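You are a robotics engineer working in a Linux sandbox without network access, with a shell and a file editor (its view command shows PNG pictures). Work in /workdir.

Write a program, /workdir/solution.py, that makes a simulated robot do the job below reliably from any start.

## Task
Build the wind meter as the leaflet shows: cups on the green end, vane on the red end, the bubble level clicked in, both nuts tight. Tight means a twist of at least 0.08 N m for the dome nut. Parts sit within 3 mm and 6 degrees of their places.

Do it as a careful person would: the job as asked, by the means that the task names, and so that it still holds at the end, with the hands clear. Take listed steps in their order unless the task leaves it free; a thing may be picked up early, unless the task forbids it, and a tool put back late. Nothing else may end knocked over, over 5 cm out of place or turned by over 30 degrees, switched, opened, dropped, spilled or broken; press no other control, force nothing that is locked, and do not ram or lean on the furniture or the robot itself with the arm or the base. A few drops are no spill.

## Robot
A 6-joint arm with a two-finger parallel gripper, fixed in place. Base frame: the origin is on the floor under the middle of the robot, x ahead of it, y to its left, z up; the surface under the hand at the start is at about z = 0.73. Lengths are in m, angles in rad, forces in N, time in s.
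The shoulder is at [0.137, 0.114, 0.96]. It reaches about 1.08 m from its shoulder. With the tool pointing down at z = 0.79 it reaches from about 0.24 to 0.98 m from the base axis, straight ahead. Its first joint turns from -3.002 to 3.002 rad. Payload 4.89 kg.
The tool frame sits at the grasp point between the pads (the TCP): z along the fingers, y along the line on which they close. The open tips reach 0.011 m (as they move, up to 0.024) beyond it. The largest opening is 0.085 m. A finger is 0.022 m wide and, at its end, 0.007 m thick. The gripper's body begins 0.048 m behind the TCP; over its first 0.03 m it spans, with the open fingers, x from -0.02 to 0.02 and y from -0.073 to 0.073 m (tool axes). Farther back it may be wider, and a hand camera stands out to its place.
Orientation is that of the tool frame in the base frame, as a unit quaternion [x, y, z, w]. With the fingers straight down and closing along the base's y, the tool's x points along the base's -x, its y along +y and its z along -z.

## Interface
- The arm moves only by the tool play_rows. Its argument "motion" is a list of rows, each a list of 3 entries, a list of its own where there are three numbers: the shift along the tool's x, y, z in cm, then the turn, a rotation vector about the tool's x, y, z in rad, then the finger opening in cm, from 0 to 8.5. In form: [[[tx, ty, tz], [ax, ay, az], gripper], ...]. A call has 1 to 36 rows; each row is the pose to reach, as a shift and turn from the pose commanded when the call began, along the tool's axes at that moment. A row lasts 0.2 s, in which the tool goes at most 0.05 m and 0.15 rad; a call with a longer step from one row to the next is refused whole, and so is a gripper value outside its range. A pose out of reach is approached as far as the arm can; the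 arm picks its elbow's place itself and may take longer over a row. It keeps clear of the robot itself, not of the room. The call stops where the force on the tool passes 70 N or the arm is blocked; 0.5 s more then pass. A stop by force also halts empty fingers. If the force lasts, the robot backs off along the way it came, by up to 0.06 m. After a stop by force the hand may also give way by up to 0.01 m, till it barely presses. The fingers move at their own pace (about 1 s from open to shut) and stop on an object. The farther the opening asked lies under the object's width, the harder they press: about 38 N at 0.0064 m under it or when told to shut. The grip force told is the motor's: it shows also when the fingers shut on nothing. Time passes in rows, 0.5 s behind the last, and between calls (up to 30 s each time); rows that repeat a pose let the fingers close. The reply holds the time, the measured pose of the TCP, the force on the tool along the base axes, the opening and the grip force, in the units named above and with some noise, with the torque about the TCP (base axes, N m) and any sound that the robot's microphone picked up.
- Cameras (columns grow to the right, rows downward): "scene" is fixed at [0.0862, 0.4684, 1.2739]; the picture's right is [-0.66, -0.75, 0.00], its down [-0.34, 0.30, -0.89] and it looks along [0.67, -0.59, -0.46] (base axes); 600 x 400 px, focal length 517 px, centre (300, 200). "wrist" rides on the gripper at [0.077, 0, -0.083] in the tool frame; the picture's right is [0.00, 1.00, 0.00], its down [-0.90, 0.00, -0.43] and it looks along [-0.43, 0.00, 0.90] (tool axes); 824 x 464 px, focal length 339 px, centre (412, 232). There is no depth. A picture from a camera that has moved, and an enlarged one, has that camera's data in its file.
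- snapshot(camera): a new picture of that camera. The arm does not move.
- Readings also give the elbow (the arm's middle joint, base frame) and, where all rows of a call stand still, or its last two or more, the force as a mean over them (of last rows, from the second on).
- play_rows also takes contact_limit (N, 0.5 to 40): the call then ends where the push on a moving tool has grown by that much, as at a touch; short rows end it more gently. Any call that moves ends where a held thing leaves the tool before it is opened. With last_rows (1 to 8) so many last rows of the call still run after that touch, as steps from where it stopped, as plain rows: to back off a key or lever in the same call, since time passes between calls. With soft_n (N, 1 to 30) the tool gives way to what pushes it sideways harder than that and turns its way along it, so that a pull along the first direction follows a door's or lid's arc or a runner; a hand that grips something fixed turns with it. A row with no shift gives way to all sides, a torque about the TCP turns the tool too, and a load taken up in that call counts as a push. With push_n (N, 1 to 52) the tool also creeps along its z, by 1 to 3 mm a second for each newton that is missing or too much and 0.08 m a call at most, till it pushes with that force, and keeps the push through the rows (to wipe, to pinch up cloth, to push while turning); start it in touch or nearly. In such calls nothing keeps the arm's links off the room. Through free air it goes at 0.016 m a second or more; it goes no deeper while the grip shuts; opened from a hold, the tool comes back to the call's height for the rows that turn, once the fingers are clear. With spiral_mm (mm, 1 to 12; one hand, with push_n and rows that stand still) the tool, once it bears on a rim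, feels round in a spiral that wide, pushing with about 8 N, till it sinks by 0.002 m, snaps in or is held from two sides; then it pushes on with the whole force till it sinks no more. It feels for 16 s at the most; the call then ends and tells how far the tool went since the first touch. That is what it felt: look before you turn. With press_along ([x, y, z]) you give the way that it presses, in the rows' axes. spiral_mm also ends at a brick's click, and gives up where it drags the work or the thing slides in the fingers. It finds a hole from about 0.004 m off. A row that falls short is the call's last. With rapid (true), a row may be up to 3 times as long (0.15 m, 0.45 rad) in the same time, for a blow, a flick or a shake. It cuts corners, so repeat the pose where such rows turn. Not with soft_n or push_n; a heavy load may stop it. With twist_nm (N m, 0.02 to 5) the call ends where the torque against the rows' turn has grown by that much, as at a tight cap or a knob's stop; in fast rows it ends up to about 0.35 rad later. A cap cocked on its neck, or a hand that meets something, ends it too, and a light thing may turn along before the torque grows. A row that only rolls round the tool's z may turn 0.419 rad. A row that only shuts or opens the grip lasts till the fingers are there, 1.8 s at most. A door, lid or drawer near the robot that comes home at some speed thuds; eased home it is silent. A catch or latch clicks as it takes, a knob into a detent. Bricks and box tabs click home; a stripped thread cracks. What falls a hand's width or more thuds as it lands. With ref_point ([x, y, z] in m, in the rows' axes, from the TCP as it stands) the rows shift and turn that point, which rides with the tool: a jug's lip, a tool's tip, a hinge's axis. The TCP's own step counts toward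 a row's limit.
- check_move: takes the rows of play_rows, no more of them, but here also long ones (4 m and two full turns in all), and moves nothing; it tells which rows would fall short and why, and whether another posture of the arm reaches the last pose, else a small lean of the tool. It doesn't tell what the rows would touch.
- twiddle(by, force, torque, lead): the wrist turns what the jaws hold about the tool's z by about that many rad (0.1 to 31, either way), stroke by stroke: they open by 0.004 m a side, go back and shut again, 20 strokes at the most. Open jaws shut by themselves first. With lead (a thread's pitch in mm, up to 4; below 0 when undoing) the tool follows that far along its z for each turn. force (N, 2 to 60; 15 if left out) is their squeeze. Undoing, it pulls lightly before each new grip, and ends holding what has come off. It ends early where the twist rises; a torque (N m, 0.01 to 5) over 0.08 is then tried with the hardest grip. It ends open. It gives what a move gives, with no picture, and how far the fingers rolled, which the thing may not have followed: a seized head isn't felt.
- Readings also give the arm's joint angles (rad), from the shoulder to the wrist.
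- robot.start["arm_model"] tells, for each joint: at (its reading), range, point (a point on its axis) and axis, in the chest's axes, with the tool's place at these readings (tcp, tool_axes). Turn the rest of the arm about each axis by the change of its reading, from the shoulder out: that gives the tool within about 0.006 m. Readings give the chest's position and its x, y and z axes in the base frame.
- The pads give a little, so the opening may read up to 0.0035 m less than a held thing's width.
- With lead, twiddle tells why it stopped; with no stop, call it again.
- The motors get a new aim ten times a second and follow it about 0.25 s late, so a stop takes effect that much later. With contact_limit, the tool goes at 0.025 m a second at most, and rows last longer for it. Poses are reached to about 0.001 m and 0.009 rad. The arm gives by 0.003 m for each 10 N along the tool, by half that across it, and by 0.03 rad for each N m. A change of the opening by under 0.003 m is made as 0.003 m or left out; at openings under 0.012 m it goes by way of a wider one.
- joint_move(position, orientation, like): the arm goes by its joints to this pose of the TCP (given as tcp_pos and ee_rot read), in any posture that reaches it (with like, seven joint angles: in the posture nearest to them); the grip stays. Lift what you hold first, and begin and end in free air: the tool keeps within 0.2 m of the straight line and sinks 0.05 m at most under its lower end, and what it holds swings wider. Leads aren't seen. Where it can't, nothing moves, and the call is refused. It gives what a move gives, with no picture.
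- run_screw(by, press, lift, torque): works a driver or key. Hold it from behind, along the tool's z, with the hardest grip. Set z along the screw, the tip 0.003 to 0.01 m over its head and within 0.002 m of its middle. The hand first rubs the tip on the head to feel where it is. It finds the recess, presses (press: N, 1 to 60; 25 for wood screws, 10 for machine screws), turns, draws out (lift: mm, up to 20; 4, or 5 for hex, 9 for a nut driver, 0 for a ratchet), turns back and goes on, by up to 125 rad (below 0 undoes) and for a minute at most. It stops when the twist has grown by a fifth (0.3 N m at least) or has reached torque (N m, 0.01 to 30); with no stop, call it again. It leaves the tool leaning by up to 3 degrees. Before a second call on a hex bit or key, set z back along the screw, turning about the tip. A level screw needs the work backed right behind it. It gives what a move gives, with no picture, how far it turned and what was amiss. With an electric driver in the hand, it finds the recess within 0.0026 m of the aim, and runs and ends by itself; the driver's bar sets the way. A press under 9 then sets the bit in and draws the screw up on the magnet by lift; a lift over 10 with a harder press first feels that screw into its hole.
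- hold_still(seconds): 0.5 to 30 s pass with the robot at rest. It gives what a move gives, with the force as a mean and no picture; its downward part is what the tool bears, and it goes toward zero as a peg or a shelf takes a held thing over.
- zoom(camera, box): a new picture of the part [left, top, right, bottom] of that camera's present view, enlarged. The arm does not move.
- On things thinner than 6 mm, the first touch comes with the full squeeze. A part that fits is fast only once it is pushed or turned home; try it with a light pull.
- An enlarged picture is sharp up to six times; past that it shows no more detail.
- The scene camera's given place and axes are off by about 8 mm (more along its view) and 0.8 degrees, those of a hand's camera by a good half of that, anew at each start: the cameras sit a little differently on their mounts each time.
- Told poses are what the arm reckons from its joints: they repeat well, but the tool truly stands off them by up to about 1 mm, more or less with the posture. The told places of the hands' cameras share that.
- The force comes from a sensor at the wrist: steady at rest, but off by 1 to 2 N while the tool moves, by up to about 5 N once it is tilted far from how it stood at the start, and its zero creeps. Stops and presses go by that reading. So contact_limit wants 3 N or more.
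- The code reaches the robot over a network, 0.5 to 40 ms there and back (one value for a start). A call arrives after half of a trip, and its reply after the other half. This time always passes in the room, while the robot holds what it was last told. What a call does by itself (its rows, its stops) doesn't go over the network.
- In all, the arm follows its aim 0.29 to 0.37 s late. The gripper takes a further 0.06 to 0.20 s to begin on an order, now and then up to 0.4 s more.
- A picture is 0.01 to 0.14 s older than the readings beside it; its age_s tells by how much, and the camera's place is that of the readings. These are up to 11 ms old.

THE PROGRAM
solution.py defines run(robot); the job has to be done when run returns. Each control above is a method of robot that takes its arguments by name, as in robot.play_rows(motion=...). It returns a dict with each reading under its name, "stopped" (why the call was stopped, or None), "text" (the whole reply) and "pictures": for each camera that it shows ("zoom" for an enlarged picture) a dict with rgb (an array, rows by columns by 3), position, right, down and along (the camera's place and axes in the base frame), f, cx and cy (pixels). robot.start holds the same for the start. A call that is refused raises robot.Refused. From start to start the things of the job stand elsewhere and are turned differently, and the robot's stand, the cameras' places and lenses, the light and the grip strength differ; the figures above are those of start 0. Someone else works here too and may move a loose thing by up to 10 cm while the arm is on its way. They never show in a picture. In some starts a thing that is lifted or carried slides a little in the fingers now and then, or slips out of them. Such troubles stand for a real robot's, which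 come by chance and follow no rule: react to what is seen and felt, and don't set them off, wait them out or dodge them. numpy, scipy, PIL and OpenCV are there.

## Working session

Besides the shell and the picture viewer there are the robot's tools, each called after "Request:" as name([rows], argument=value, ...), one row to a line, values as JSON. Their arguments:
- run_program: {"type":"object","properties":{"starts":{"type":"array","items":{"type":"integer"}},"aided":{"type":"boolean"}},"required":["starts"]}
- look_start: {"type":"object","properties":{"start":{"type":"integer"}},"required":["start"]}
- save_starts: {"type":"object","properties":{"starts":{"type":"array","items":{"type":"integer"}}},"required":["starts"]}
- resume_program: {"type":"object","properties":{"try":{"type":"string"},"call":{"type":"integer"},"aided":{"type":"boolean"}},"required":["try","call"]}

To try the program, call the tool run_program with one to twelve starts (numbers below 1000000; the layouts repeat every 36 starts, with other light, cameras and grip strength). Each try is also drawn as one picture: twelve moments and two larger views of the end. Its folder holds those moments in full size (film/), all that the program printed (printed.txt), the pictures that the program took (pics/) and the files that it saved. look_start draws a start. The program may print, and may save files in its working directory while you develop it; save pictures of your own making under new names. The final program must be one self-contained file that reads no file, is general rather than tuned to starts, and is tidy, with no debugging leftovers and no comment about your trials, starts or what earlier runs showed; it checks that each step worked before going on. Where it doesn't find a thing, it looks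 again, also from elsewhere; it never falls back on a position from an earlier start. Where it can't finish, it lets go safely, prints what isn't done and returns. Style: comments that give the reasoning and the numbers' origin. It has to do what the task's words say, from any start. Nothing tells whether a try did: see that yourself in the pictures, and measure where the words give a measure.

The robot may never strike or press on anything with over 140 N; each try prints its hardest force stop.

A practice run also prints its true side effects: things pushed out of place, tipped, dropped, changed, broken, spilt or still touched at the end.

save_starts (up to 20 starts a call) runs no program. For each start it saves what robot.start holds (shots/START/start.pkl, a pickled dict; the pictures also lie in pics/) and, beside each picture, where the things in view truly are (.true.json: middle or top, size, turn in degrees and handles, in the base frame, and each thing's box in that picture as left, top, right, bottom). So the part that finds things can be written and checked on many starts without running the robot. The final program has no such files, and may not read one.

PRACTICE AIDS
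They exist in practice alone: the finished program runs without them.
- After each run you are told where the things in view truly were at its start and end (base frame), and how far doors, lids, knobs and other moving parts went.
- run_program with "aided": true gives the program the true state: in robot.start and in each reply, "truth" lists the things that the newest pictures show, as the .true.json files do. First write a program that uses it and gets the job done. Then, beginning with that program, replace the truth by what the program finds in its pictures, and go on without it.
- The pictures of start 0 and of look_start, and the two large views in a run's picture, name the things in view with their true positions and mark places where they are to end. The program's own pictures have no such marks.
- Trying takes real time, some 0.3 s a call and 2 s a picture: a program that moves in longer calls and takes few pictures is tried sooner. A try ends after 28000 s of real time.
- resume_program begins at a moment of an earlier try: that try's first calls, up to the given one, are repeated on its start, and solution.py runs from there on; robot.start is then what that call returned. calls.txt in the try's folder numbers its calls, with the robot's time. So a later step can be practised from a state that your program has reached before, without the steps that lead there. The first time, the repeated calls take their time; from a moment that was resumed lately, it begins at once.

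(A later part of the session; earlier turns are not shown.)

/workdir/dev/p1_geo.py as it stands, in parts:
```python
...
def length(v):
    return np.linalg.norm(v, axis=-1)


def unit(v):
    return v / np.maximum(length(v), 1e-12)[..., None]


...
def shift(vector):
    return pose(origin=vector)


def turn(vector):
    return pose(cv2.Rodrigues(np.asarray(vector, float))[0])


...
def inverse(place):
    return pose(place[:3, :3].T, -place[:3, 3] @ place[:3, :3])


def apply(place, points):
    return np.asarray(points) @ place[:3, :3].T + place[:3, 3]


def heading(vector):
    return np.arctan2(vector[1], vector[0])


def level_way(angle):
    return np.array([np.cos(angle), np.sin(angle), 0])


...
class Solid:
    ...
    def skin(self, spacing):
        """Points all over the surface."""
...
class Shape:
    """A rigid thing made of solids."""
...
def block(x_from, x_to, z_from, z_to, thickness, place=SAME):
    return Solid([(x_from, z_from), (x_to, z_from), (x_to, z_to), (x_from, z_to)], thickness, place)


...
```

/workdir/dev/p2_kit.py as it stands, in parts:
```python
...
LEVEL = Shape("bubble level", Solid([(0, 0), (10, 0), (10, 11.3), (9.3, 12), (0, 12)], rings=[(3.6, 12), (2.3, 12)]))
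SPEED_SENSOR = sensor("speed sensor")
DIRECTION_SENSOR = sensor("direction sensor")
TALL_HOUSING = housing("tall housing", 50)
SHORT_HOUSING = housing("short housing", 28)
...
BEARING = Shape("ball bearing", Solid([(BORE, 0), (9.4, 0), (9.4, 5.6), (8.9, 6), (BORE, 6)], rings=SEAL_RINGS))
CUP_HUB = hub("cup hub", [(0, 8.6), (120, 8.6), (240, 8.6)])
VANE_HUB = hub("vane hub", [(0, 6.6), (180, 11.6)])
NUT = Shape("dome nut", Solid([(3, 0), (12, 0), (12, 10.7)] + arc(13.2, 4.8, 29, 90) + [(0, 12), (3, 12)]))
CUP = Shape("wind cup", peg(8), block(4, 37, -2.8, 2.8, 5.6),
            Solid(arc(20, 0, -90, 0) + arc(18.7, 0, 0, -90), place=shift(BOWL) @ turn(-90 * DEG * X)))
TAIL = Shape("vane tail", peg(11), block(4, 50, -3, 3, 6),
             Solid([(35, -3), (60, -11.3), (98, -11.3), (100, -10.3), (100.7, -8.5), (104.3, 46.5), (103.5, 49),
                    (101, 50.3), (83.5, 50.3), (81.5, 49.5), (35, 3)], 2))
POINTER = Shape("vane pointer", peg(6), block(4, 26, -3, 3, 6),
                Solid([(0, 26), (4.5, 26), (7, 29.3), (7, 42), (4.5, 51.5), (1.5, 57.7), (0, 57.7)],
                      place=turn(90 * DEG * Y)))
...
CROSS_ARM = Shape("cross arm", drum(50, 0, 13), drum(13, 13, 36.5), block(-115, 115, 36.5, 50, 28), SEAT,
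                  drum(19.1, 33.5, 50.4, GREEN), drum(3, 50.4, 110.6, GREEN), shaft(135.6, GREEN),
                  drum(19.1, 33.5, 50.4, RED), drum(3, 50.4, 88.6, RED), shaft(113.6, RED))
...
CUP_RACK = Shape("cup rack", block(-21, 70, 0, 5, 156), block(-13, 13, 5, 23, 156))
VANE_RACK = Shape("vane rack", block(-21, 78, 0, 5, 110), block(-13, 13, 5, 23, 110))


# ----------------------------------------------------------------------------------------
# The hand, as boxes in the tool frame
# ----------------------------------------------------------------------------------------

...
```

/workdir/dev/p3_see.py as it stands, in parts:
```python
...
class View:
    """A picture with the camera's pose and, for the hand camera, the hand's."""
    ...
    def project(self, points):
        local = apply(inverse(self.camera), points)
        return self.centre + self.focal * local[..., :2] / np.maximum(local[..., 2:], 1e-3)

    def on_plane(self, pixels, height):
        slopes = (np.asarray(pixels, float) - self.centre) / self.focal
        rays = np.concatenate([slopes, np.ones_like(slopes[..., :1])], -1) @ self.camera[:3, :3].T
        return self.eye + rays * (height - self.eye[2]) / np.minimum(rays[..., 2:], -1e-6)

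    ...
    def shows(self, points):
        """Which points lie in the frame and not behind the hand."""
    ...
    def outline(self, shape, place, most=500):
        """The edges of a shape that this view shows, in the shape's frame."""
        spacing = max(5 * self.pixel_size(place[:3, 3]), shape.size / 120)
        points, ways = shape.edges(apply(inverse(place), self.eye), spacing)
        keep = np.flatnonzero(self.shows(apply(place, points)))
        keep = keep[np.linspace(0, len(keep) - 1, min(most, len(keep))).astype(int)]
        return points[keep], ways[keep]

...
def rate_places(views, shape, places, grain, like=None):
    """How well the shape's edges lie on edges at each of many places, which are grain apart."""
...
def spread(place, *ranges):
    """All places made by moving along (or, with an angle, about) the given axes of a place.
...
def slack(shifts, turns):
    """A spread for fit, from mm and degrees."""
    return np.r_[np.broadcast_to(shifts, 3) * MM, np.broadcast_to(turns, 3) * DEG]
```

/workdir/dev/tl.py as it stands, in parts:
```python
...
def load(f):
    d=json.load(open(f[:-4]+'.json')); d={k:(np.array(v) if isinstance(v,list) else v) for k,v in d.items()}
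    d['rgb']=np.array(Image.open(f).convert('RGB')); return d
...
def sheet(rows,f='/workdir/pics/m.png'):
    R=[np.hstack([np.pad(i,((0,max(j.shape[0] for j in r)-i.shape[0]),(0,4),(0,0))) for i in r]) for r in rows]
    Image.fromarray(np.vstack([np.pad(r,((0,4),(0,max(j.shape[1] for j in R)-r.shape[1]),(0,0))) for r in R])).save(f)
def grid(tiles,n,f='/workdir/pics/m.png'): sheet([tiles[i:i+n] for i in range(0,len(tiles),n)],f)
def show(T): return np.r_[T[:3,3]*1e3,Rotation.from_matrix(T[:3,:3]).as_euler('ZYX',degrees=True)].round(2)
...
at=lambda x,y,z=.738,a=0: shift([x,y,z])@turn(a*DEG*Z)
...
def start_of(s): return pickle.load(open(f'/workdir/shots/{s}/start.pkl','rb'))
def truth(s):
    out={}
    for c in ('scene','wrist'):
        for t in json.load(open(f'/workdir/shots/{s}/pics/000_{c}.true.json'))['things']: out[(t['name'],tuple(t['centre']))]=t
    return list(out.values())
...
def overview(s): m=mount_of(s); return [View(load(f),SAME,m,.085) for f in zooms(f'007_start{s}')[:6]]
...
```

```bash
cd /workdir; python - <<'E'
exec(open('/workdir/dev/tl.py').read())
ims=[]
for s in (0,4,9):
    ims.append(cv2.resize(start_of(s)['pictures']['scene']['rgb'],None,fx=1.1,fy=1.1))
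sheet([ims])
v=View(start_of(0)['pictures']['scene'])
bl=v.on_plane([168,213],.73); print(bl)
for px in ([113,53],):
    for z in (.93,.95,.97,.99,1.01): print(v.on_plane(px,z), v.on_plane([268,51],z))
E
```

```text
[1.0216 0.028  0.73  ]
[ 1.765 -0.206  0.93 ] [ 1.4586 -0.6023  0.93  ]
[ 1.6674 -0.1668  0.95  ] [ 1.3788 -0.5401  0.95  ]
[ 1.5698 -0.1275  0.97  ] [ 1.299  -0.4778  0.97  ]
[ 1.4721 -0.0883  0.99  ] [ 1.2192 -0.4155  0.99  ]
[ 1.3745 -0.0491  1.01  ] [ 1.1394 -0.3532  1.01  ]
```

View /workdir/pics/m.png

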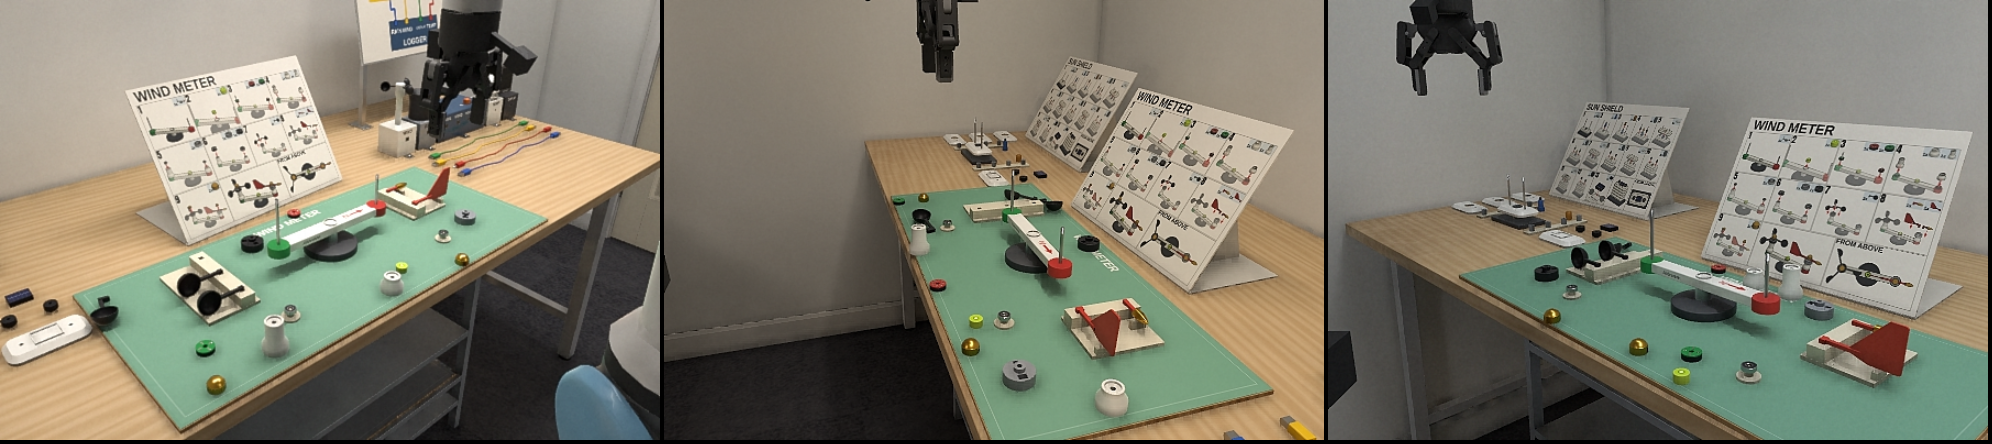

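```bash
cd /workdir; python - <<'E'
exec(open('/workdir/dev/tl.py').read())
for s,px in ((9,[(382.7,106.4),(584.5,119),(541.8,286.4),(341,235.5)]),(4,[((1140-664)/1.1,89/1.1),((1293-664)/1.1,129/1.1),((1188-664)/1.1,291/1.1),((1072-664)/1.1,222/1.1)])):
    v=View(start_of(s)['pictures']['scene'])
    def f(p):
        T=at(p[0],p[1],.733,p[2])@turn(p[3]*DEG*Y)
        return (v.project(apply(T,[(0,p[4]/2,p[5]),(0,-p[4]/2,p[5]),(0,-p[4]/2,0),(0,p[4]/2,0)]))-px).ravel()
    r=least_squares(f,[1,0,0,25,.42,.3]); print(r.x,r.cost)
E
```

```text
[  0.5266  -0.8121 -40.2345  28.0767   0.4201   0.3049] 0.9733696655137724
[ 0.9425  0.015   8.0766 32.0919  0.3511  0.3071] 19.32583698634283
```

```bash
cd /workdir; python - <<'E'
import re
s=open('dev/p2_kit.py').read()
s=s.replace('''VANE_RACK = Shape("vane rack", block(-21, 78, 0, 5, 110), block(-13, 13, 5, 23, 110))
''','''VANE_RACK = Shape("vane rack", block(-21, 78, 0, 5, 110), block(-13, 13, 5, 23, 110))
# An A3 board that leans back by 28 degrees; taking it as steeper errs on the safe side.
LEAFLET = Shape("leaflet", block(0, 3, 0, 305, 425, turn(25 * DEG * Y)), spacing=8 * MM)
MAT_TOP, TABLE_TOP = 0.738, 0.730
MAT_HALF = np.array([0.18, 0.41])
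''')
open('dev/p2_kit.py','w').write(s)
E
cat > dev/p5_find.py <<'E'
# ----------------------------------------------------------------------------------------
# Finding things: colours propose places, edges confirm them
# ----------------------------------------------------------------------------------------

# Pictures are scaled until the mat reads MAT_COLOUR, which takes out light and colour cast.
# A colour is then the logarithm of red/green, blue/green and green, each with its spread.
MAT_COLOUR = np.array([100, 145, 115])
COLOURS = {
    "mat": ((-0.34, -0.22, 5.0), (0.12, 0.09, 0.5)),
    "white": ((-0.07, -0.11, 5.35), (0.12, 0.12, 0.28)),
    "cream": ((-0.05, -0.17, 5.3), (0.12, 0.09, 0.35)),
    "grey": ((-0.10, -0.05, 5.03), (0.1, 0.1, 0.22)),
    "slate": ((-0.09, -0.04, 4.4), (0.12, 0.12, 0.4)),
    "black": ((-0.07, -0.05, 3.9), (0.25, 0.25, 0.55)),
    "green": ((-0.68, -0.5, 4.97), (0.35, 0.2, 0.4)),
    "red": ((0.65, -0.12, 4.5), (0.45, 0.2, 0.6)),
    "gold": ((0.12, -1.0, 4.6), (0.22, 0.4, 0.6)),
    "lime": ((-0.14, -0.75, 5.38), (0.15, 0.4, 0.3)),
}


def patch(x_from, x_to, y_half, y_middle=0):
    x, y = np.meshgrid(np.arange(x_from, x_to + 0.1), np.arange(-y_half, y_half + 0.1) + y_middle)
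    return np.c_[x.ravel(), y.ravel()]


def ring(inner, outer, x=0, y=0):
    points = patch(-outer, outer, outer)
    return points[(length(points) >= inner) & (length(points) <= outer)] + (x, y)


def border(x_from, x_to, y_half):
    """A band 3 to 9 mm outside a rectangle."""
    points = patch(x_from - 9, x_to + 9, y_half + 9)
    return points[(points[:, 0] < x_from - 3) | (points[:, 0] > x_to + 3) | (np.abs(points[:, 1]) > y_half + 3)]


def disc_marks(colour, height, radius, inner=4):
    return [(1, colour, height, ring(inner, radius - 1)), (-0.6, colour, height, ring(radius + 3, radius + 8))]


def rack_marks(depth, half):
    return [(0.5, "cream", 23, patch(-11, 11, half - 2)), (0.5, "cream", 5, patch(20, depth - 2, half - 2)),
            (-1, "cream", 5, border(-21, depth, half))]


def cup_marks(bowl, height):
    """A cup from above, with its bowl covering the given spots."""
    inside = np.r_[bowl, patch(-3, 38, 2)]
    around = patch(-14, 86, 32)
    gap = cKDTree(inside).query(around)[0]
    return [(0.5, "black", height, bowl), (0.5, "black", height, patch(-3, 34, 2)),
            (-0.8, "black", height, around[(gap > 5) & (gap < 10)])]


# How each thing looks from above: (weight, colour, height over the mat, spots), in mm.
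MARKS = {
    CROSS_ARM: [(0.5, "white", 50, patch(-92, 92, 11)), (-0.4, "white", 50, np.r_[patch(-92, 92, 3, 22), patch(-92, 92, 3, -22)]),
                (0.3, "slate", 13, ring(30, 47)), (0.1, "green", 50, ring(5, 17, -115)),
                (0.1, "red", 50, ring(5, 17, 115)), (0.1, "red", 50, patch(48, 75, 1))],
    CUP_RACK: rack_marks(70, 78),
    VANE_RACK: rack_marks(78, 55),
    LEAFLET: [(1, "white", -5, patch(1, 9, 205)), (-1, "white", -5, patch(-12, -4, 205)),
              (-0.3, "white", -5, np.r_[patch(0, 8, 8, 226), patch(0, 8, 8, -226)])],
    LEVEL: disc_marks("lime", 12, 10),
    SPEED_SENSOR: disc_marks("green", 8, 13),
    DIRECTION_SENSOR: disc_marks("red", 8, 13),
    TALL_HOUSING: [(1, "white", 50, ring(5, 13)), (-0.4, "white", 50, ring(22, 26)), (-0.3, "white", 47, ring(0, 2))],
    SHORT_HOUSING: [(1, "white", 28, ring(5, 13)), (-0.4, "white", 28, ring(22, 26)), (-0.3, "white", 25, ring(0, 2))],
    BEARING: [(1, "cream", 8, ring(0, 13)), (-0.6, "cream", 3, ring(18, 23)), (0.5, "slate", 17, ring(5, 8))],
    CUP_HUB: disc_marks("black", 16, 21),
    VANE_HUB: disc_marks("grey", 16, 21),
    NUT: disc_marks("gold", 9, 12, inner=0),
    POINTER: [(0.5, "red", 28, patch(-3, 24, 2)), (0.5, "gold", 28, patch(28, 50, 4))],
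    TAIL: [(0.5, "red", 28, patch(-3, 36, 2)), (0.5, "red", 34, patch(40, 96, 1)),
           (-0.5, "red", 28, np.r_[patch(-3, 30, 2, 11), patch(-3, 30, 2, -11), patch(-16, -10, 6)])],
}
FULL_BOWL = ring(0, 18, 56)
CUP_MARKS = {0: cup_marks(FULL_BOWL[FULL_BOWL[:, 1] < 2], 22), 90: cup_marks(FULL_BOWL, 12),
             180: cup_marks(FULL_BOWL[FULL_BOWL[:, 1] > -2], 12)}   # by the roll about the stem


def greenish(rgb):
    red, green, blue = np.moveaxis(cv2.GaussianBlur(rgb, (0, 0), 1) + 4.0, -1, 0)
    return (green > 1.08 * red) & (green > 1.04 * blue) & (green > 45)


def find_mat(views):
    """The mat's place, with x pointing away from the robot, or None."""
    points = []
    for view in views:
        mask = cv2.morphologyEx(greenish(view.rgb).astype(np.uint8), cv2.MORPH_OPEN, np.ones((5, 5)))
        _, labels, sizes, _ = cv2.connectedComponentsWithStats(mask)
        if len(sizes) > 1 and sizes[1:, 4].max() > 3000:
            largest = labels == 1 + sizes[1:, 4].argmax()
            points.append(view.on_plane(np.argwhere(largest)[::7, ::-1], MAT_TOP)[:, :2])
    if not points:
        return None
    middle, sides, angle = cv2.minAreaRect(np.concatenate(points).astype(np.float32))
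    forward = level_way(angle * DEG + (np.pi / 2 if sides[0] > sides[1] else 0))
    return shift([*middle, MAT_TOP]) @ turn(heading(forward * np.sign(forward[:2] @ middle)) * Z)


class Plan:
    """Views laid onto level planes round a place, as maps of where each colour lies."""

    CELL = 2 * MM

    def __init__(self, views, place, half, mat_colour):
        self.views, self.place, self.maps = views, place, {}
        x, y = np.meshgrid(*(np.arange(-h, h, self.CELL) for h in half))
        self.cells = np.stack([x, y, 0 * x], -1)
        self.features, self.free = [], []
        for view in views:
            logs = np.log(view.rgb * (MAT_COLOUR / mat_colour) + 10).astype(np.float32)
            self.features.append(np.stack([logs[..., 0] - logs[..., 1], logs[..., 2] - logs[..., 1],
                                           np.maximum(logs[..., 1], COLOURS["black"][0][2])], -1))
            pixels = np.stack(np.meshgrid(*(np.linspace(5, n - 6, n // 8) for n in view.size)), -1)
            free = cv2.erode(view.shows(view.on_plane(pixels, MAT_TOP)).astype(np.float32), np.ones((3, 3)))
            self.free.append(cv2.resize(free, view.size))

    def map(self, colour, height):
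        if (colour, height) not in self.maps:
            points = apply(self.place, self.cells + height * MM * Z)
            middle, width = np.array(COLOURS[colour], np.float32)
            total, weights = 0.0, 1e-3
            for view, features, free in zip(self.views, self.features, self.free):
                pixels = view.project(points).astype(np.float32)
                likeness = 1 / (1 + length((features - middle) / width) ** 4)
                # Views from straight above count most: they hide least and smear least.
                weight = cv2.remap(free, pixels, None, cv2.INTER_LINEAR) * unit(view.eye - points)[..., 2] ** 6
                total += weight * cv2.remap(cv2.blur(likeness, (3, 3)), pixels, None, cv2.INTER_LINEAR)
                weights += weight
            self.maps[colour, height] = (total / weights).astype(np.float32)
        return self.maps[colour, height]

    def search(self, marks, count, yaws=(0.0,), apart=20 * MM):
        """The places where the marks fit best, each with a score of up to about 1."""
        heat = np.zeros((len(yaws),) + self.cells.shape[:2], np.float32)
        for layer, yaw in zip(heat, yaws):
            for weight, colour, height, spots in marks:
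                cells = np.round(spots @ turn(yaw * Z)[:2, :2].T * MM / self.CELL).astype(int)
                half = np.abs(cells).max(0)
                kernel = np.zeros(2 * half[::-1] + 1, np.float32)
                np.add.at(kernel, tuple((cells + half).T[::-1]), weight / len(cells))
                layer += cv2.filter2D(self.map(colour, height), -1, kernel, borderType=cv2.BORDER_CONSTANT)
        best, found = heat.max(0), []
        for _ in range(count):
            cell = np.unravel_index(best.argmax(), best.shape)
            yaw = yaws[heat[:, cell[0], cell[1]].argmax()]
            found.append((best[cell], self.place @ shift(self.cells[cell]) @ turn(yaw * Z)))
            best[length(self.cells - self.cells[cell]) < apart] = -1
        return found

    def confirm(self, shape, place, turns):
        """Fit the shape in the two views that look most nearly down on it, each for itself."""
        middle = apply(place, shape.middle)
        views = sorted((v for v in self.views if v.shows(middle)), key=lambda v: unit(middle - v.eye)[2])[:2]
        fits = [locate([view], shape, place, 6 * MM, turns) for view in views]
        return (fits[0][0], np.mean([met for _, met in fits])) if fits else (place, 0.0)


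def locate(views, shape, place, reach, turns=0.0, rise=0.1):
    """Find an upright thing within reach and turns of a place, and within rise mm of its height."""
    grain = max(reach / 5, 0.5 * MM)
    places = spread(place, (shift, X, reach, grain), (shift, Y, reach, grain),
                    (turn, Z, turns, min(2 * grain / shape.size, 6 * DEG)))
    place = places[rate_places(views, shape, places, grain).argmax()]
    return fit(views, shape, place, slack([3, 3, rise], [0.01, 0.01, 3 if turns else 0.01]), max(1.2 * MM, grain))


class Thing:
    def __init__(self, shape, place):
        self.shape, self.place = shape, place

    @property
    def points(self):
        return apply(self.place, self.shape.skin)

    @property
    def middle(self):
        return apply(self.place, self.shape.middle)

    def overlaps(self, other):
        """Whether a good part of it lies over or under the other thing."""
        gaps = cKDTree(other.points[:, :2]).query(self.points[:, :2])[0]
        return np.mean(gaps < 2 * MM) > 0.4


ALL_ROUND = np.arange(0, 360, 5) * DEG
ORIGIN_HEIGHT = {BEARING: 11 * MM, TAIL: 26.5 * MM, POINTER: 26.5 * MM, LEAFLET: TABLE_TOP - MAT_TOP}


def proposals(plan, shape, count):
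    """Things of one shape that the plan may show, each with a score."""
    if shape is CUP:
        return [(score, Thing(CUP, place @ shift((22 - roll / 9) * MM * Z) @ turn(roll * DEG * X)))
                for roll, marks in CUP_MARKS.items() for score, place in plan.search(marks, count + 3, ALL_ROUND)]
    if shape is LEAFLET:
        score, place = plan.search(MARKS[shape], 1, np.arange(-8, 8.1) * DEG)[0]
        return [(score, Thing(shape, place @ shift(ORIGIN_HEIGHT[shape] * Z)))]
    is_round = shape.size < 0.08 and shape is not POINTER
    found = plan.search(MARKS[shape], count + (6 if is_round else 2), (0.0,) if is_round else ALL_ROUND)
    turns = {CUP_HUB: 60 * DEG, VANE_HUB: np.pi}.get(shape, 0.0 if is_round else 4 * DEG)
    result = []
    for score, place in found:
        if score > max(0.15, 0.4 * found[0][0]):
            place, met = plan.confirm(shape, place @ shift(ORIGIN_HEIGHT.get(shape, 0) * Z), turns)
            result.append((min(1, score + 0.2) * met, Thing(shape, place)))
    return result
E
cat > dev/t9.py <<'E'
exec(open('/workdir/dev/tl.py').read())
NM={CROSS_ARM:'cross arm on its foot'}
for s in [int(a) for a in sys.argv[1:]]:
    t0=time.time(); vs=overview(s); mat=find_mat(vs); mc=np.median(np.concatenate([v.rgb[greenish(v.rgb)] for v in vs]),0)
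    plan=Plan(vs,mat,MAT_HALF+.11,mc); print('==',s,show(mat)[:4])
    for sh in list(MARKS)+[CUP]:
        n={BEARING:2,NUT:2,CUP:3}.get(sh,1)
        pr=sorted(proposals(plan,sh,n),key=lambda p:-p[0]); tr=[t for t in truth(s) if t['name']==NM.get(sh,sh.name)]
        out=[]
        for sc,th in pr[:n+2 if sh is not CUP else 8]:
            d=min([length(th.middle[:2]-t['centre'][:2]) for t in tr]+[9])
            out.append(f'{sc:.2f}'+('*%d'%(d*1e3) if d<.015 else ''))
        print(f'{sh.name[:9]}({len(tr)}):',*out,end=' | ')
    print(round(time.time()-t0))
E
(python dev/t9.py 1 3 4 5 6 > /tmp/a.txt 2>&1 &  python dev/t9.py 7 8 9 12 16 > /tmp/b.txt 2>&1; wait); cat /tmp/a.txt /tmp/b.txt
```

```text
== 1 [796.91 -30.63 738.    -0.12]
cross arm(1): 0.77*4 0.36*4 0.29 | cup rack(0): 0.68 0.50 0.31 | vane rack(0): 0.73 0.44 0.37 | leaflet(0): 0.70 | bubble le(0): 0.46 | speed sen(1): 0.49*5 0.28 0.13 | direction(1): 0.84*4 0.28 0.23 | tall hous(1): 0.65*5 0.31 0.19 | short hou(1): 0.69*5 0.20 0.20 | ball bear(2): 0.70*5 0.64*4 0.26 0.16 | cup hub(1): 0.75*4 0.29 0.25 | vane hub(1): 0.75*5 | dome nut(2): 0.71*5 0.51*5 0.23 | vane poin(1): 0.63*5 0.30 0.23 | vane tail(1): 0.60*5 0.26*14 0.20*11 | wind cup(3): 0.85*4 0.84*4 0.78*4 0.76 0.75 0.75*2 0.75 0.75 | 27
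== 3 [854.19 -19.73 738.     0.09]
cross arm(1): 0.76*6 0.33 0.28*12 | cup rack(0): 0.64 0.46 0.21 | vane rack(0): 0.54 0.38 0.29 | leaflet(0): 0.64 | bubble le(0): 0.40 0.16 | speed sen(1): 0.57*5 0.29 0.09 | direction(1): 0.76*6 0.27 0.20 | tall hous(1): 0.58*6 0.50 0.19 | short hou(1): 0.59*6 0.24 0.17 | ball bear(2): 0.57*6 0.53*4 0.29 0.23 | cup hub(1): 0.86*6 0.21 0.18 | vane hub(1): 0.61*7 0.18 0.14 | dome nut(2): 0.88*6 0.62*7 0.25 | vane poin(1): 0.70*6 0.14 0.12 | vane tail(1): 0.62*6 0.18 0.16*6 | wind cup(3): 0.82*5 0.82*12 0.82*8 0.79*7 0.74*3 0.72 0.71 0.65 | 30
== 4 [746.69  22.01 738.     0.22]
cross arm(1): 0.68*3 0.29*10 0.29 | cup rack(0): 0.61 0.49 0.37 | vane rack(0): 0.74 0.46 0.36 | leaflet(0): 0.65 | bubble le(0): 0.57 | speed sen(1): 0.62*3 0.23 0.10 | direction(1): 0.69*2 0.19 0.16 | tall hous(1): 0.58*3 0.33 0.17 | short hou(1): 0.63*2 0.27 0.18 | ball bear(2): 0.40 0.23 0.19 0.16 | cup hub(1): 0.75*3 0.32 0.29 | vane hub(1): 0.71*2 0.13 | dome nut(2): 0.70*4 0.57*1 0.20 | vane poin(1): 0.58*3 0.21 0.20 | vane tail(1): 0.55*3 0.27*12 0.20*3 | wind cup(3): 0.80*3 0.76*4 0.74*4 0.66*9 0.65*5 0.63 0.62*9 0.61*4 | 26
== 5 [ 794.63 -176.01  738.     -0.13]
cross arm(1): 0.62*3 0.32*14 0.30 | cup rack(0): 0.58 0.41 0.21 | vane rack(0): 0.70 0.40 0.35 | leaflet(0): 0.79 | bubble le(0): 0.64 | speed sen(1): 0.41*2 0.32 0.17 | direction(1): 0.53*1 0.19 0.19 | tall hous(1): 0.61*2 0.20 0.18 | short hou(1): 0.50*3 0.42 0.19 | ball bear(2): 0.31 0.27 0.16 0.15 | cup hub(1): 0.70*2 0.25 0.24 | vane hub(1): 0.63*0 0.19 0.16 | dome nut(2): 0.54*2 0.45*4 0.28 | vane poin(1): 0.58*1 0.22 0.13 | vane tail(1): 0.50*3 0.20*13 0.15*3 | wind cup(3): 0.83*2 0.81*0 0.80*2 0.73*8 0.71*5 0.70*2 0.69*4 0.68 | 28
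== 6 [475.06 509.48 738.    44.64]
cross arm(1): 0.72*2 0.32*13 0.21*14 | cup rack(0): 0.44 0.21 0.14 | vane rack(0): 0.64 0.40 0.31 | leaflet(0): 0.75 | bubble le(0): 0.73 | speed sen(1): 0.60*1 0.33 0.14 | direction(1): 0.61*3 0.21 0.17 | tall hous(1): 0.63*2 0.30 0.24 | short hou(1): 0.64*0 0.36 0.17 | ball bear(2): 0.28 0.20 0.20 0.13 | cup hub(1): 0.83*3 0.31 0.29 | vane hub(1): 0.76*0 0.17 0.11 | dome nut(2): 0.76*2 0.68*2 0.26 | vane poin(1): 0.56*1 0.22 0.17 | vane tail(1): 0.58*2 0.21*0 0.17 | wind cup(3): 0.79*3 0.76*2 0.68*6 0.68*12 0.65*6 0.65*8 0.65 0.64 | 28
== 7 [799.41 -76.62 738.     0.05]
cross arm(1): 0.68*1 0.30*12 0.29 | cup rack(0): 0.56 0.42 0.37 | vane rack(0): 0.46 0.33 0.32 | leaflet(0): 0.76 | bubble le(0): 0.52 | speed sen(1): 0.65*2 0.25 0.10 | direction(1): 0.73*2 0.18 0.16 | tall hous(1): 0.61*2 0.25 0.18 | short hou(1): 0.64*1 0.27 0.16 | ball bear(2): 0.21 0.20 0.15 0.15 | cup hub(1): 0.84*1 0.38 0.34 | vane hub(1): 0.70*1 0.20 0.14 | dome nut(2): 0.78*1 0.66*1 | vane poin(1): 0.60*1 0.26 0.17 | vane tail(1): 0.61*1 0.24*14 0.18*0 | wind cup(3): 0.81*3 0.78*1 0.73*1 0.71*8 0.70*4 0.69*2 0.65*7 0.62 | 29
== 8 [807.34 -65.48 738.     0.11]
cross arm(1): 0.68*10 0.33*3 0.32 | cup rack(0): 0.59 0.39 0.29 | vane rack(0): 0.55 0.36 0.28 | leaflet(0): 0.75 | bubble le(0): 0.50 | speed sen(1): 0.67*11 0.29 0.07 | direction(1): 0.75*10 0.25 0.18 | tall hous(1): 0.63*10 0.30 0.19 | short hou(1): 0.68*11 0.32 0.20 | ball bear(2): 0.54 0.21 0.14 0.14 | cup hub(1): 0.79*10 0.35 0.25 | vane hub(1): 0.73*10 0.15 0.15 | dome nut(2): 0.79*10 0.75*10 0.23 | vane poin(1): 0.57*10 0.20 0.17 | vane tail(1): 0.63*10 0.27 0.19*11 | wind cup(3): 0.86*11 0.80*7 0.76 0.76*11 0.74*3 0.73*9 0.72*9 0.64 | 28
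== 9 [ 360.48 -619.32  738.    -45.68]
cross arm(1): 0.65*6 0.29 0.29 | cup rack(0): 0.48 0.28 0.23 | vane rack(0): 0.54 0.33 0.30 | leaflet(0): 0.70 | bubble le(0): 0.38 | speed sen(1): 0.45*5 0.26 0.14 | direction(1): 0.79*7 0.19 0.15 | tall hous(1): 0.67*4 0.32 0.17 | short hou(1): 0.56*5 0.24 0.17 | ball bear(2): 0.21 0.20 0.19 0.17 | cup hub(1): 0.82*5 0.31 0.14 | vane hub(1): 0.78*5 0.17 0.16 | dome nut(2): 0.75*6 0.73*7 0.22 | vane poin(1): 0.63*6 0.20 0.18 | vane tail(1): 0.57*6 0.21 0.21*9 | wind cup(3): 0.78*8 0.77*5 0.75 0.74 0.71 0.71 0.70*4 0.69*8 | 27
== 12 [861.64  28.1  738.     0.01]
cross arm(1): 0.71*3 0.29*14 0.28 | cup rack(0): 0.52 0.41 0.40 | vane rack(0): 0.60 0.36 0.34 | leaflet(0): 0.76 | bubble le(0): 0.79 | speed sen(1): 0.53*3 0.29 0.11 | direction(1): 0.73*3 0.21 0.15 | tall hous(1): 0.60*3 0.20 0.18 | short hou(1): 0.66*3 0.25 0.15 | ball bear(2): 0.30 0.23 0.22 0.19 | cup hub(1): 0.82*3 0.23 0.14 | vane hub(1): 0.70*3 0.16 0.16 | dome nut(2): 0.83*3 0.70*3 0.21 | vane poin(1): 0.57*3 0.28 0.18 | vane tail(1): 0.61*3 0.22*7 0.18*7 | wind cup(3): 0.84*6 0.83*4 0.78*4 0.73*2 0.72*5 0.64*4 0.63 0.62*3 | 27
== 16 [757.38 -71.42 738.     0.02]
cross arm(1): 0.39*13 0.21 0.16 | cup rack(0): 0.48 0.29 0.25 | vane rack(0): 0.53 0.34 0.30 | leaflet(0): 0.57 | bubble le(0): 0.34 | speed sen(1): 0.31 0.29*10 0.15 | direction(1): 0.39*9 0.19 0.17 | tall hous(1): 0.37*7 0.16 0.15 | short hou(1): 0.44 0.18 0.14 | ball bear(2): 0.30 0.22 0.20 0.14 | cup hub(1): 0.33*6 0.27 0.26 | vane hub(1): 0.46*12 | dome nut(2): 0.44*9 0.24 0.22*12 0.15 | vane poin(1): 0.31*9 0.21 0.20 | vane tail(1): 0.17 0.15*11 0.12 | wind cup(3): 0.80*6 0.79*5 0.75*4 0.74*4 0.71 0.70 0.69 0.68 | 26
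```

```bash
cd /workdir; python - <<'E'
s=open('dev/p5_find.py').read()
s=s.replace('''    "grey": (''','''    "pale": ((-0.06, -0.13, 5.0), (0.14, 0.14, 0.7)),
    "grey": (''').replace('''    "mat": ((-0.34, -0.22, 5.0), (0.12, 0.09, 0.5)),
''','')
s=s.replace('''    BEARING: [(1, "cream", 8, ring(0, 13)), (-0.6, "cream", 3, ring(18, 23)), (0.5, "slate", 17, ring(5, 8))],''',
'''    BEARING: [(0.7, "pale", 17, ring(0, 9)), (0.3, "pale", 4, ring(9, 13)), (-0.7, "pale", 4, ring(19, 24))],''')
i=s.index('ALL_ROUND =')
s=s[:i]+'''def lying_cup(roll):
    """A cup that lies on its bowl and its peg, over the middle of its bowl."""
    place = turn(roll * X)
    for _ in range(3):
        heights = apply(place, CUP.skin)[:, 2]
        peg_end, bowl_end = heights[CUP.skin[:, 0] < 5 * MM].min(), heights[CUP.skin[:, 0] > 30 * MM].min()
        place = turn((bowl_end - peg_end) / BOWL[0] * Y) @ place
    return shift([*-apply(place, BOWL)[:2], -apply(place, CUP.skin)[:, 2].min()]) @ place


ALL_ROUND = np.arange(0, 360, 5) * DEG
STEM_HEIGHT = 26.5 * MM     # of a part that stands in its rack
ORIGIN_HEIGHT = {BEARING: 11 * MM, TAIL: STEM_HEIGHT, POINTER: STEM_HEIGHT, LEAFLET: TABLE_TOP - MAT_TOP}
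CUP_ATTITUDES = [lying_cup(roll * DEG) for roll in range(0, 360, 20)] + [shift(STEM_HEIGHT * Z - BOWL)]


def locate_cup(views, spot, reach, turns, rise=0.0):
    """Find a cup whose bowl is near a level spot and whose stem runs along the spot's x."""
    grain = reach / 4
    spots = spread(spot, (shift, X, reach, grain), (shift, Y, reach, grain), (shift, Z, rise, grain),
                   (turn, Z, turns, grain / BOWL[0]))
    best = []
    for attitude in CUP_ATTITUDES:
        rates = rate_places(views, CUP, spots @ attitude, grain)
        best.append((rates.max(), spots[rates.argmax()] @ attitude))
    best.sort(key=lambda entry: -entry[0])
    return max((fit(views, CUP, place, slack(3, [12, 6, 6]), 2 * grain) for _, place in best[:3]), key=lambda f: f[1])


def proposals(plan, shape, count, known):
    """Things of one shape that the plan may show where nothing known stands, each with a score."""
    is_round = shape.size < 0.08 and shape is not POINTER
    if shape is CUP:
        found = sorted((f for marks in CUP_MARKS for f in plan.search(marks, count + 3, ALL_ROUND)), key=lambda f: -f[0])
        found = [f for k, f in enumerate(found) if all(length(f[1][:3, 3] - g[1][:3, 3]) > 15 * MM for g in found[:k])]
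    elif shape is LEAFLET:
        found = plan.search(MARKS[shape], 1, np.arange(-8, 8.1) * DEG)
    else:
        found = plan.search(MARKS[shape], count + (8 if is_round else 2), (0.0,) if is_round else ALL_ROUND)
    turns = {CUP_HUB: 60 * DEG, VANE_HUB: np.pi}.get(shape, 0.0 if is_round else 4 * DEG)
    result = []
    for score, place in found:
        thing = Thing(shape, place @ (CUP_ATTITUDES[4] if shape is CUP else shift(ORIGIN_HEIGHT.get(shape, 0) * Z)))
        if score < max(0.15, 0.4 * found[0][0]) or any(thing.overlaps(other) for other in known):
            continue
        # The two views that look most nearly down on it each have their own say.
        views = sorted((v for v in plan.views if v.shows(thing.middle)), key=lambda v: unit(thing.middle - v.eye)[2])[:2]
        if shape is LEAFLET:
            fits = [(thing.place, 1.0)]
        elif shape is CUP:
            fits = [locate_cup([view], place, 6 * MM, 8 * DEG) for view in views[:1]]
        else:
            fits = [locate([view], shape, thing.place, 6 * MM, turns) for view in views]
        if fits:
            result.append((min(1, score + 0.2) * np.mean([met for _, met in fits]), Thing(shape, fits[0][0])))
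    return result


def take_stock(plan, shapes, known):
    """Find the listed things, as far as the plan shows them. The surest claims to a place win."""
    claims = [claim for shape in dict.fromkeys(shapes) for claim in proposals(plan, shape, shapes.count(shape), known)]
    wanted, found = list(shapes), []
    for score, thing in sorted(claims, key=lambda claim: -claim[0]):
        thing.score = score
        if score > 0.28 and thing.shape in wanted and not any(thing.overlaps(o) or o.overlaps(thing) for o in found):
            wanted.remove(thing.shape)
            found.append(thing)
    take_stock.claims = claims
    return found


def calibrate(sightings, noise):
    """The camera's correction that makes the lines of sight to fixed points meet.

    sightings holds, for each point, pairs of a view and where that view alone sees the point.
    """
    def misses(values):
        correction = shift(values[:3]) @ turn(values[3:6])
        result = [values[:3] / (5 * MM), values[3:6] / 0.01]     # as far as a mount may be off
        for point, seen in zip(values[6:].reshape(-1, 3), sightings):
            result.append([(point[2] - seen[0][1][2]) / (2 * MM)])
            result += [np.cross(unit(apply(inverse(view.camera), found)),
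                                apply(inverse(view.told @ correction), point)) / noise for view, found in seen]
        return np.concatenate(result)

    guess = np.concatenate([np.zeros(6)] + [seen[0][1] for seen in sightings])
    values = least_squares(misses, guess, x_scale=MM).x
    values = least_squares(misses, values, x_scale=MM, loss="soft_l1", f_scale=2).x
    return shift(values[:3]) @ turn(values[3:6]), noise * np.sqrt(np.mean(misses(values)[6:] ** 2))
'''
i=s.index('    def confirm(self'); j=s.index('def locate(views')
s=s[:i].rstrip()+'\n\n\n'+s[j:]
s=s.replace('''    inside = np.r_[bowl, patch(-3, 38, 2)]
    around = patch(-14, 86, 32)''','''    inside = np.r_[bowl, patch(-59, -18, 2)]
    around = patch(-70, 30, 32)''').replace('(0.5, "black", height, patch(-3, 34, 2))','(0.5, "black", height, patch(-59, -22, 2))')
i=s.index('FULL_BOWL = '); j=s.index('def greenish')
s=s[:i]+'''DISC = ring(0, 18)
CUP_MARKS = [cup_marks(DISC, 13), cup_marks(DISC[DISC[:, 1] < 2], 22), cup_marks(DISC[DISC[:, 1] > -2], 16)]


'''+s[j:]
s=s.replace('''        """Whether a good part of it lies over or under the other thing."""
        gaps = cKDTree(other.points[:, :2]).query(self.points[:, :2])[0]
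        return np.mean(gaps < 2 * MM) > 0.4''','''        """Whether a good part of it lies over or under another thing that is not its rack."""
        if self.shape in (CUP, TAIL, POINTER) and other.shape in (CUP_RACK, VANE_RACK):
            return False
        points = other.points
        gaps = cKDTree(points[points[:, 2] < MAT_TOP + 0.1, :2]).query(self.points[:, :2])[0]
        return np.mean(gaps < 3 * MM) > 0.6''')
open('dev/p5_find.py','w').write(s)
E
cat > dev/t9.py <<'E'
exec(open('/workdir/dev/tl.py').read())
NM={CROSS_ARM:'cross arm on its foot'}
PARTS=[LEVEL,SPEED_SENSOR,DIRECTION_SENSOR,TALL_HOUSING,SHORT_HOUSING,BEARING,BEARING,CUP_HUB,VANE_HUB,CUP,CUP,CUP,TAIL,POINTER,NUT,NUT]
for s in [int(a) for a in sys.argv[1:]]:
    t0=time.time(); vs=overview(s); mat=find_mat(vs); mc=np.median(np.concatenate([v.rgb[greenish(v.rgb)] for v in vs]),0)
    plan=Plan(vs,mat,MAT_HALF+.11,mc)
    T=plan.search(MARKS[CROSS_ARM],1,ALL_ROUND)[0][1]; S=[[],[],[]]
    for v in vs:
        if v.shows(apply(T,CROSS_ARM.skin)).mean()>.35:
            P,met=locate([v],CROSS_ARM,T,20*MM,4*DEG); P,met=locate([v],CROSS_ARM,P,4*MM,2*DEG)
            for k,p in enumerate(apply(P,[(-.115,0,.05),(0,0,.05),(.115,0,.05)])):
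                if met>.35 and v.shows(p): S[k].append((v,p))
    cor,res=calibrate([x for x in S if x],.5*MM); print('==',s,[len(x) for x in S],show(cor),round(res*1e3,2))
    for v in vs: v.camera=v.told@cor
    mat=find_mat(vs); plan=Plan(vs,mat,MAT_HALF+.11,mc)
    known=take_stock(plan,[CROSS_ARM,CUP_RACK,VANE_RACK,LEAFLET],[]); cl=take_stock.claims
    known+=take_stock(plan,PARTS,known); cl+=take_stock.claims
    pickle.dump((cor,mat,[(t.shape.name,t.place) for t in known]),open(f'/tmp/k{s}.pkl','wb'))
    for sh in list(MARKS)+[CUP]:
        tr=[t for t in truth(s) if t['name']==NM.get(sh,sh.name)]; out=[]
        for th in [t for t in known if t.shape is sh]:
            d=min([length(th.middle[:2]-t['centre'][:2]) for t in tr]+[9]); out.append(f'{th.score:.2f}'+('' if d<.015 or not tr else '!!!'))
        o=[sc for sc,th in cl if th.shape is sh and th not in known]
        print(f'{sh.name[:7]}:',*out,f'({max(o+[0]):.2f})',end='|')
    print(len(known),round(time.time()-t0))
E
export OMP_NUM_THREADS=1 OPENBLAS_NUM_THREADS=1; (python dev/t9.py 1 3 4 5 6 > /tmp/a.txt 2>&1 &  python dev/t9.py 7 8 9 12 16 > /tmp/b.txt 2>&1; wait); cat /tmp/a.txt /tmp/b.txt
```

```text
== 1 [3, 3, 3] [ 0.15 -0.11  0.36 -0.19  0.34 -0.05] 0.07
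cross a: 0.77 (0.33)|cup rac: 0.77 (0.54)|vane ra: 0.68 (0.52)|leaflet: 0.90 (0.00)|bubble : 0.46 (0.00)|speed s: 0.49 (0.28)|directi: 0.83 (0.25)|tall ho: 0.66 (0.30)|short h: 0.70 (0.23)|ball be: 0.73 0.54 (0.36)|cup hub: 0.75 (0.29)|vane hu: 0.73 (0.00)|dome nu: 0.71 0.61 (0.00)|vane po: 0.63 (0.22)|vane ta: 0.62 (0.27)|wind cu: 0.77 0.61 0.57 (0.53)|20 43
== 3 [4, 4, 1] [-0.1   0.67 -0.13 -0.1  -0.15  0.12] 0.08
cross a: 0.76 (0.33)|cup rac: 0.60 (0.43)|vane ra: 0.55 (0.37)|leaflet: 0.84 (0.00)|bubble : 0.40 (0.17)|speed s: 0.58 (0.30)|directi: 0.78 (0.25)|tall ho: 0.59 (0.51)|short h: 0.60 (0.24)|ball be: 0.60 0.59 (0.36)|cup hub: 0.86 (0.20)|vane hu: 0.62 (0.19)|dome nu: 0.89 0.66 (0.00)|vane po: 0.70 (0.12)|vane ta: 0.61 (0.26)|wind cu: 0.85 0.82 0.77 (0.47)|20 41
== 4 [3, 4, 4] [-0.64 -0.61 -1.71  0.16  0.07 -0.02] 0.28
cross a: 0.73 (0.30)|cup rac: 0.56 (0.48)|vane ra: 0.72 (0.37)|leaflet: 0.86 (0.00)|bubble : 0.60 (0.00)|speed s: 0.62 (0.25)|directi: 0.70 (0.17)|tall ho: 0.58 (0.34)|short h: 0.66 (0.25)|ball be: 0.68 0.57 (0.28)|cup hub: 0.77 (0.34)|vane hu: 0.75 (0.13)|dome nu: 0.73 0.57 (0.00)|vane po: 0.58 (0.23)|vane ta: 0.59 (0.27)|wind cu: 0.69 0.68 0.60 (0.43)|20 37
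== 5 [4, 4, 3] [-0.    2.27 -1.45  0.26 -0.04 -0.59] 0.36
cross a: 0.72 (0.33)|cup rac: 0.63 (0.48)|vane ra: 0.73 (0.45)|leaflet: 0.99 (0.00)|bubble : 0.69 (0.00)|speed s: 0.46 (0.32)|directi: 0.59 (0.23)|tall ho: 0.61 (0.23)|short h: 0.60 (0.37)|ball be: 0.64 0.59 (0.34)|cup hub: 0.71 (0.22)|vane hu: 0.73 (0.18)|dome nu: 0.75 0.53 (0.00)|vane po: 0.61 (0.21)|vane ta: 0.49 (0.21)|wind cu: 0.89 0.87 0.63 (0.41)|20 39
== 6 [3, 3, 3] [-0.14 -0.03  0.68 -0.41  0.55  0.47] 0.17
cross a: 0.68 (0.30)|cup rac: 0.47 (0.23)|vane ra: 0.67 (0.44)|leaflet: 0.96 (0.00)|bubble : 0.75 (0.00)|speed s: 0.63 (0.26)|directi: 0.60 (0.19)|tall ho: 0.65 (0.30)|short h: 0.69 (0.35)|ball be: 0.63 0.51 (0.33)|cup hub: 0.82 (0.31)|vane hu: 0.79 (0.17)|dome nu: 0.77 0.58 (0.00)|vane po: 0.57 (0.27)|vane ta: 0.55 (0.19)|wind cu: 0.73 0.53 0.51 (0.41)|20 38
== 7 [3, 4, 3] [-0.   -0.62  1.3   0.22  0.02  0.14] 0.18
cross a: 0.74 (0.29)|cup rac: 0.58 (0.36)|vane ra: 0.53 (0.34)|leaflet: 0.97 (0.00)|bubble : 0.52 (0.00)|speed s: 0.63 (0.27)|directi: 0.74 (0.22)|tall ho: 0.65 (0.24)|short h: 0.64 (0.26)|ball be: 0.69 0.60 (0.31)|cup hub: 0.84 (0.38)|vane hu: 0.73 (0.20)|dome nu: 0.75 0.60 (0.00)|vane po: 0.61 (0.23)|vane ta: 0.61 (0.24)|wind cu: 0.71 0.64 0.60 (0.17)|20 40
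== 8 [3, 4, 3] [ 0.17  0.35  1.57 -0.24 -0.07  0.32] 0.24
cross a: 0.75 (0.30)|cup rac: 0.62 (0.41)|vane ra: 0.60 (0.42)|leaflet: 0.96 (0.00)|bubble : 0.49 (0.00)|speed s: 0.67 (0.29)|directi: 0.76 (0.22)|tall ho: 0.66 (0.30)|short h: 0.70 (0.31)|ball be: 0.34!!! (0.24)|cup hub: 0.80 (0.35)|vane hu: 0.71 (0.13)|dome nu: 0.81 0.68 (0.24)|vane po: 0.58 (0.21)|vane ta: 0.63 (0.27)|wind cu: 0.79 0.67 0.57 (0.47)|19 39
== 9 [3, 3, 3] [ 0.09 -1.18  0.7   0.35  0.2   0.17] 0.22
cross a: 0.67 (0.30)|cup rac: 0.55 (0.33)|vane ra: 0.60 (0.36)|leaflet: 0.92 (0.00)|bubble : 0.37 (0.00)|speed s: 0.45 (0.23)|directi: 0.80 (0.20)|tall ho: 0.68 (0.32)|short h: 0.56 (0.25)|ball be: 0.66 0.63 (0.20)|cup hub: 0.82 (0.33)|vane hu: 0.78 (0.17)|dome nu: 0.77 0.72 (0.00)|vane po: 0.64 (0.29)|vane ta: 0.57 (0.24)|wind cu: 0.83 0.78 0.64 (0.40)|20 41
== 12 [2, 4, 3] [ 0.06 -0.35 -0.21  0.1   0.07  0.12] 0.09
cross a: 0.70 (0.29)|cup rac: 0.53 (0.42)|vane ra: 0.62 (0.37)|leaflet: 0.96 (0.00)|bubble : 0.80 (0.00)|speed s: 0.52 (0.27)|directi: 0.73 (0.22)|tall ho: 0.61 (0.19)|short h: 0.68 (0.25)|ball be: 0.69 0.64 (0.29)|cup hub: 0.81 (0.15)|vane hu: 0.69 (0.16)|dome nu: 0.83 0.66 (0.00)|vane po: 0.60 (0.28)|vane ta: 0.61 (0.21)|wind cu: 0.79 0.73 0.57 (0.38)|20 39
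== 16 [4, 3, 3] [ 1.13  3.05 -7.11 -0.01  0.16 -0.67] 1.19
cross a: 0.54!!! (0.29)|cup rac: 0.56 (0.40)|vane ra: 0.57 (0.41)|leaflet: 0.77 (0.00)|bubble : 0.35 (0.00)|speed s: 0.34!!! (0.24)|directi: 0.68!!! (0.17)|tall ho: 0.49 (0.17)|short h: 0.43 (0.26)|ball be: 0.61!!! 0.59!!! (0.30)|cup hub: 0.66 (0.29)|vane hu: 0.58!!! (0.00)|dome nu: 0.38!!! 0.32!!! (0.18)|vane po: 0.50 (0.19)|vane ta: 0.46!!! (0.23)|wind cu: 0.79!!! 0.70!!! 0.61!!! (0.38)|20 38
```

```bash
cd /workdir; cat >> dev/tl.py <<'E'
SH={v.name:v for v in list(globals().values()) if isinstance(v,Shape)}
def over(v,items,scale=1):
    im=v.rgb.copy()
    for sh,T in items:
        for x,y in v.project(apply(T,v.outline(sh,T,900)[0])).round().astype(int):
            if 0<=x<im.shape[1] and 0<=y<im.shape[0]: im[y,x]=(255,0,255)
    return cv2.resize(im[::-1,::-1],None,fx=scale,fy=scale,interpolation=cv2.INTER_AREA)
E
python - <<'E'
exec(open('/workdir/dev/tl.py').read())
t=[]
for s in (16,8):
    cor,mat,K=pickle.load(open(f'/tmp/k{s}.pkl','rb')); vs=overview(s)
    for v in vs: v.camera=v.told@cor; t.append(over(v,[(SH[n],T) for n,T in K],.78)); print(show(v.hand),v.focal)
    print(start_of(s)['pictures']['wrist']['f'])
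grid(t,3)
E
```

```text
[ 667.14 -369.68 1025.75  179.75   -0.27  179.94] 507.3
[ 668.43  -89.11 1025.72  179.78    0.09 -179.79] 507.3
[ 668.69  191.32 1026.39  179.78    0.07  179.81] 507.3
[ 878.87  191.13 1025.67 -179.72   -0.1   179.92] 507.3
[ 877.64  -90.13 1027.04  179.85   -0.04  179.99] 507.3
[ 853.68 -369.57 1025.59  179.71    4.67 -179.84] 507.3
339.0
[ 692.36 -335.85 1025.38  179.54   -0.05  179.74] 507.3
[ 694.31  -54.21 1024.34  179.51   -0.01 -179.69] 507.3
[ 695.98  224.82 1026.01  179.49   -0.03 -179.72] 507.3
[ 882.84  223.89 1024.2   179.79    4.63  179.59] 507.3
[ 904.83  -56.81 1026.04  179.53   -0.    179.99] 507.3
[ 879.01 -336.55 1023.78  179.67    4.68  179.84] 507.3
339.0
```

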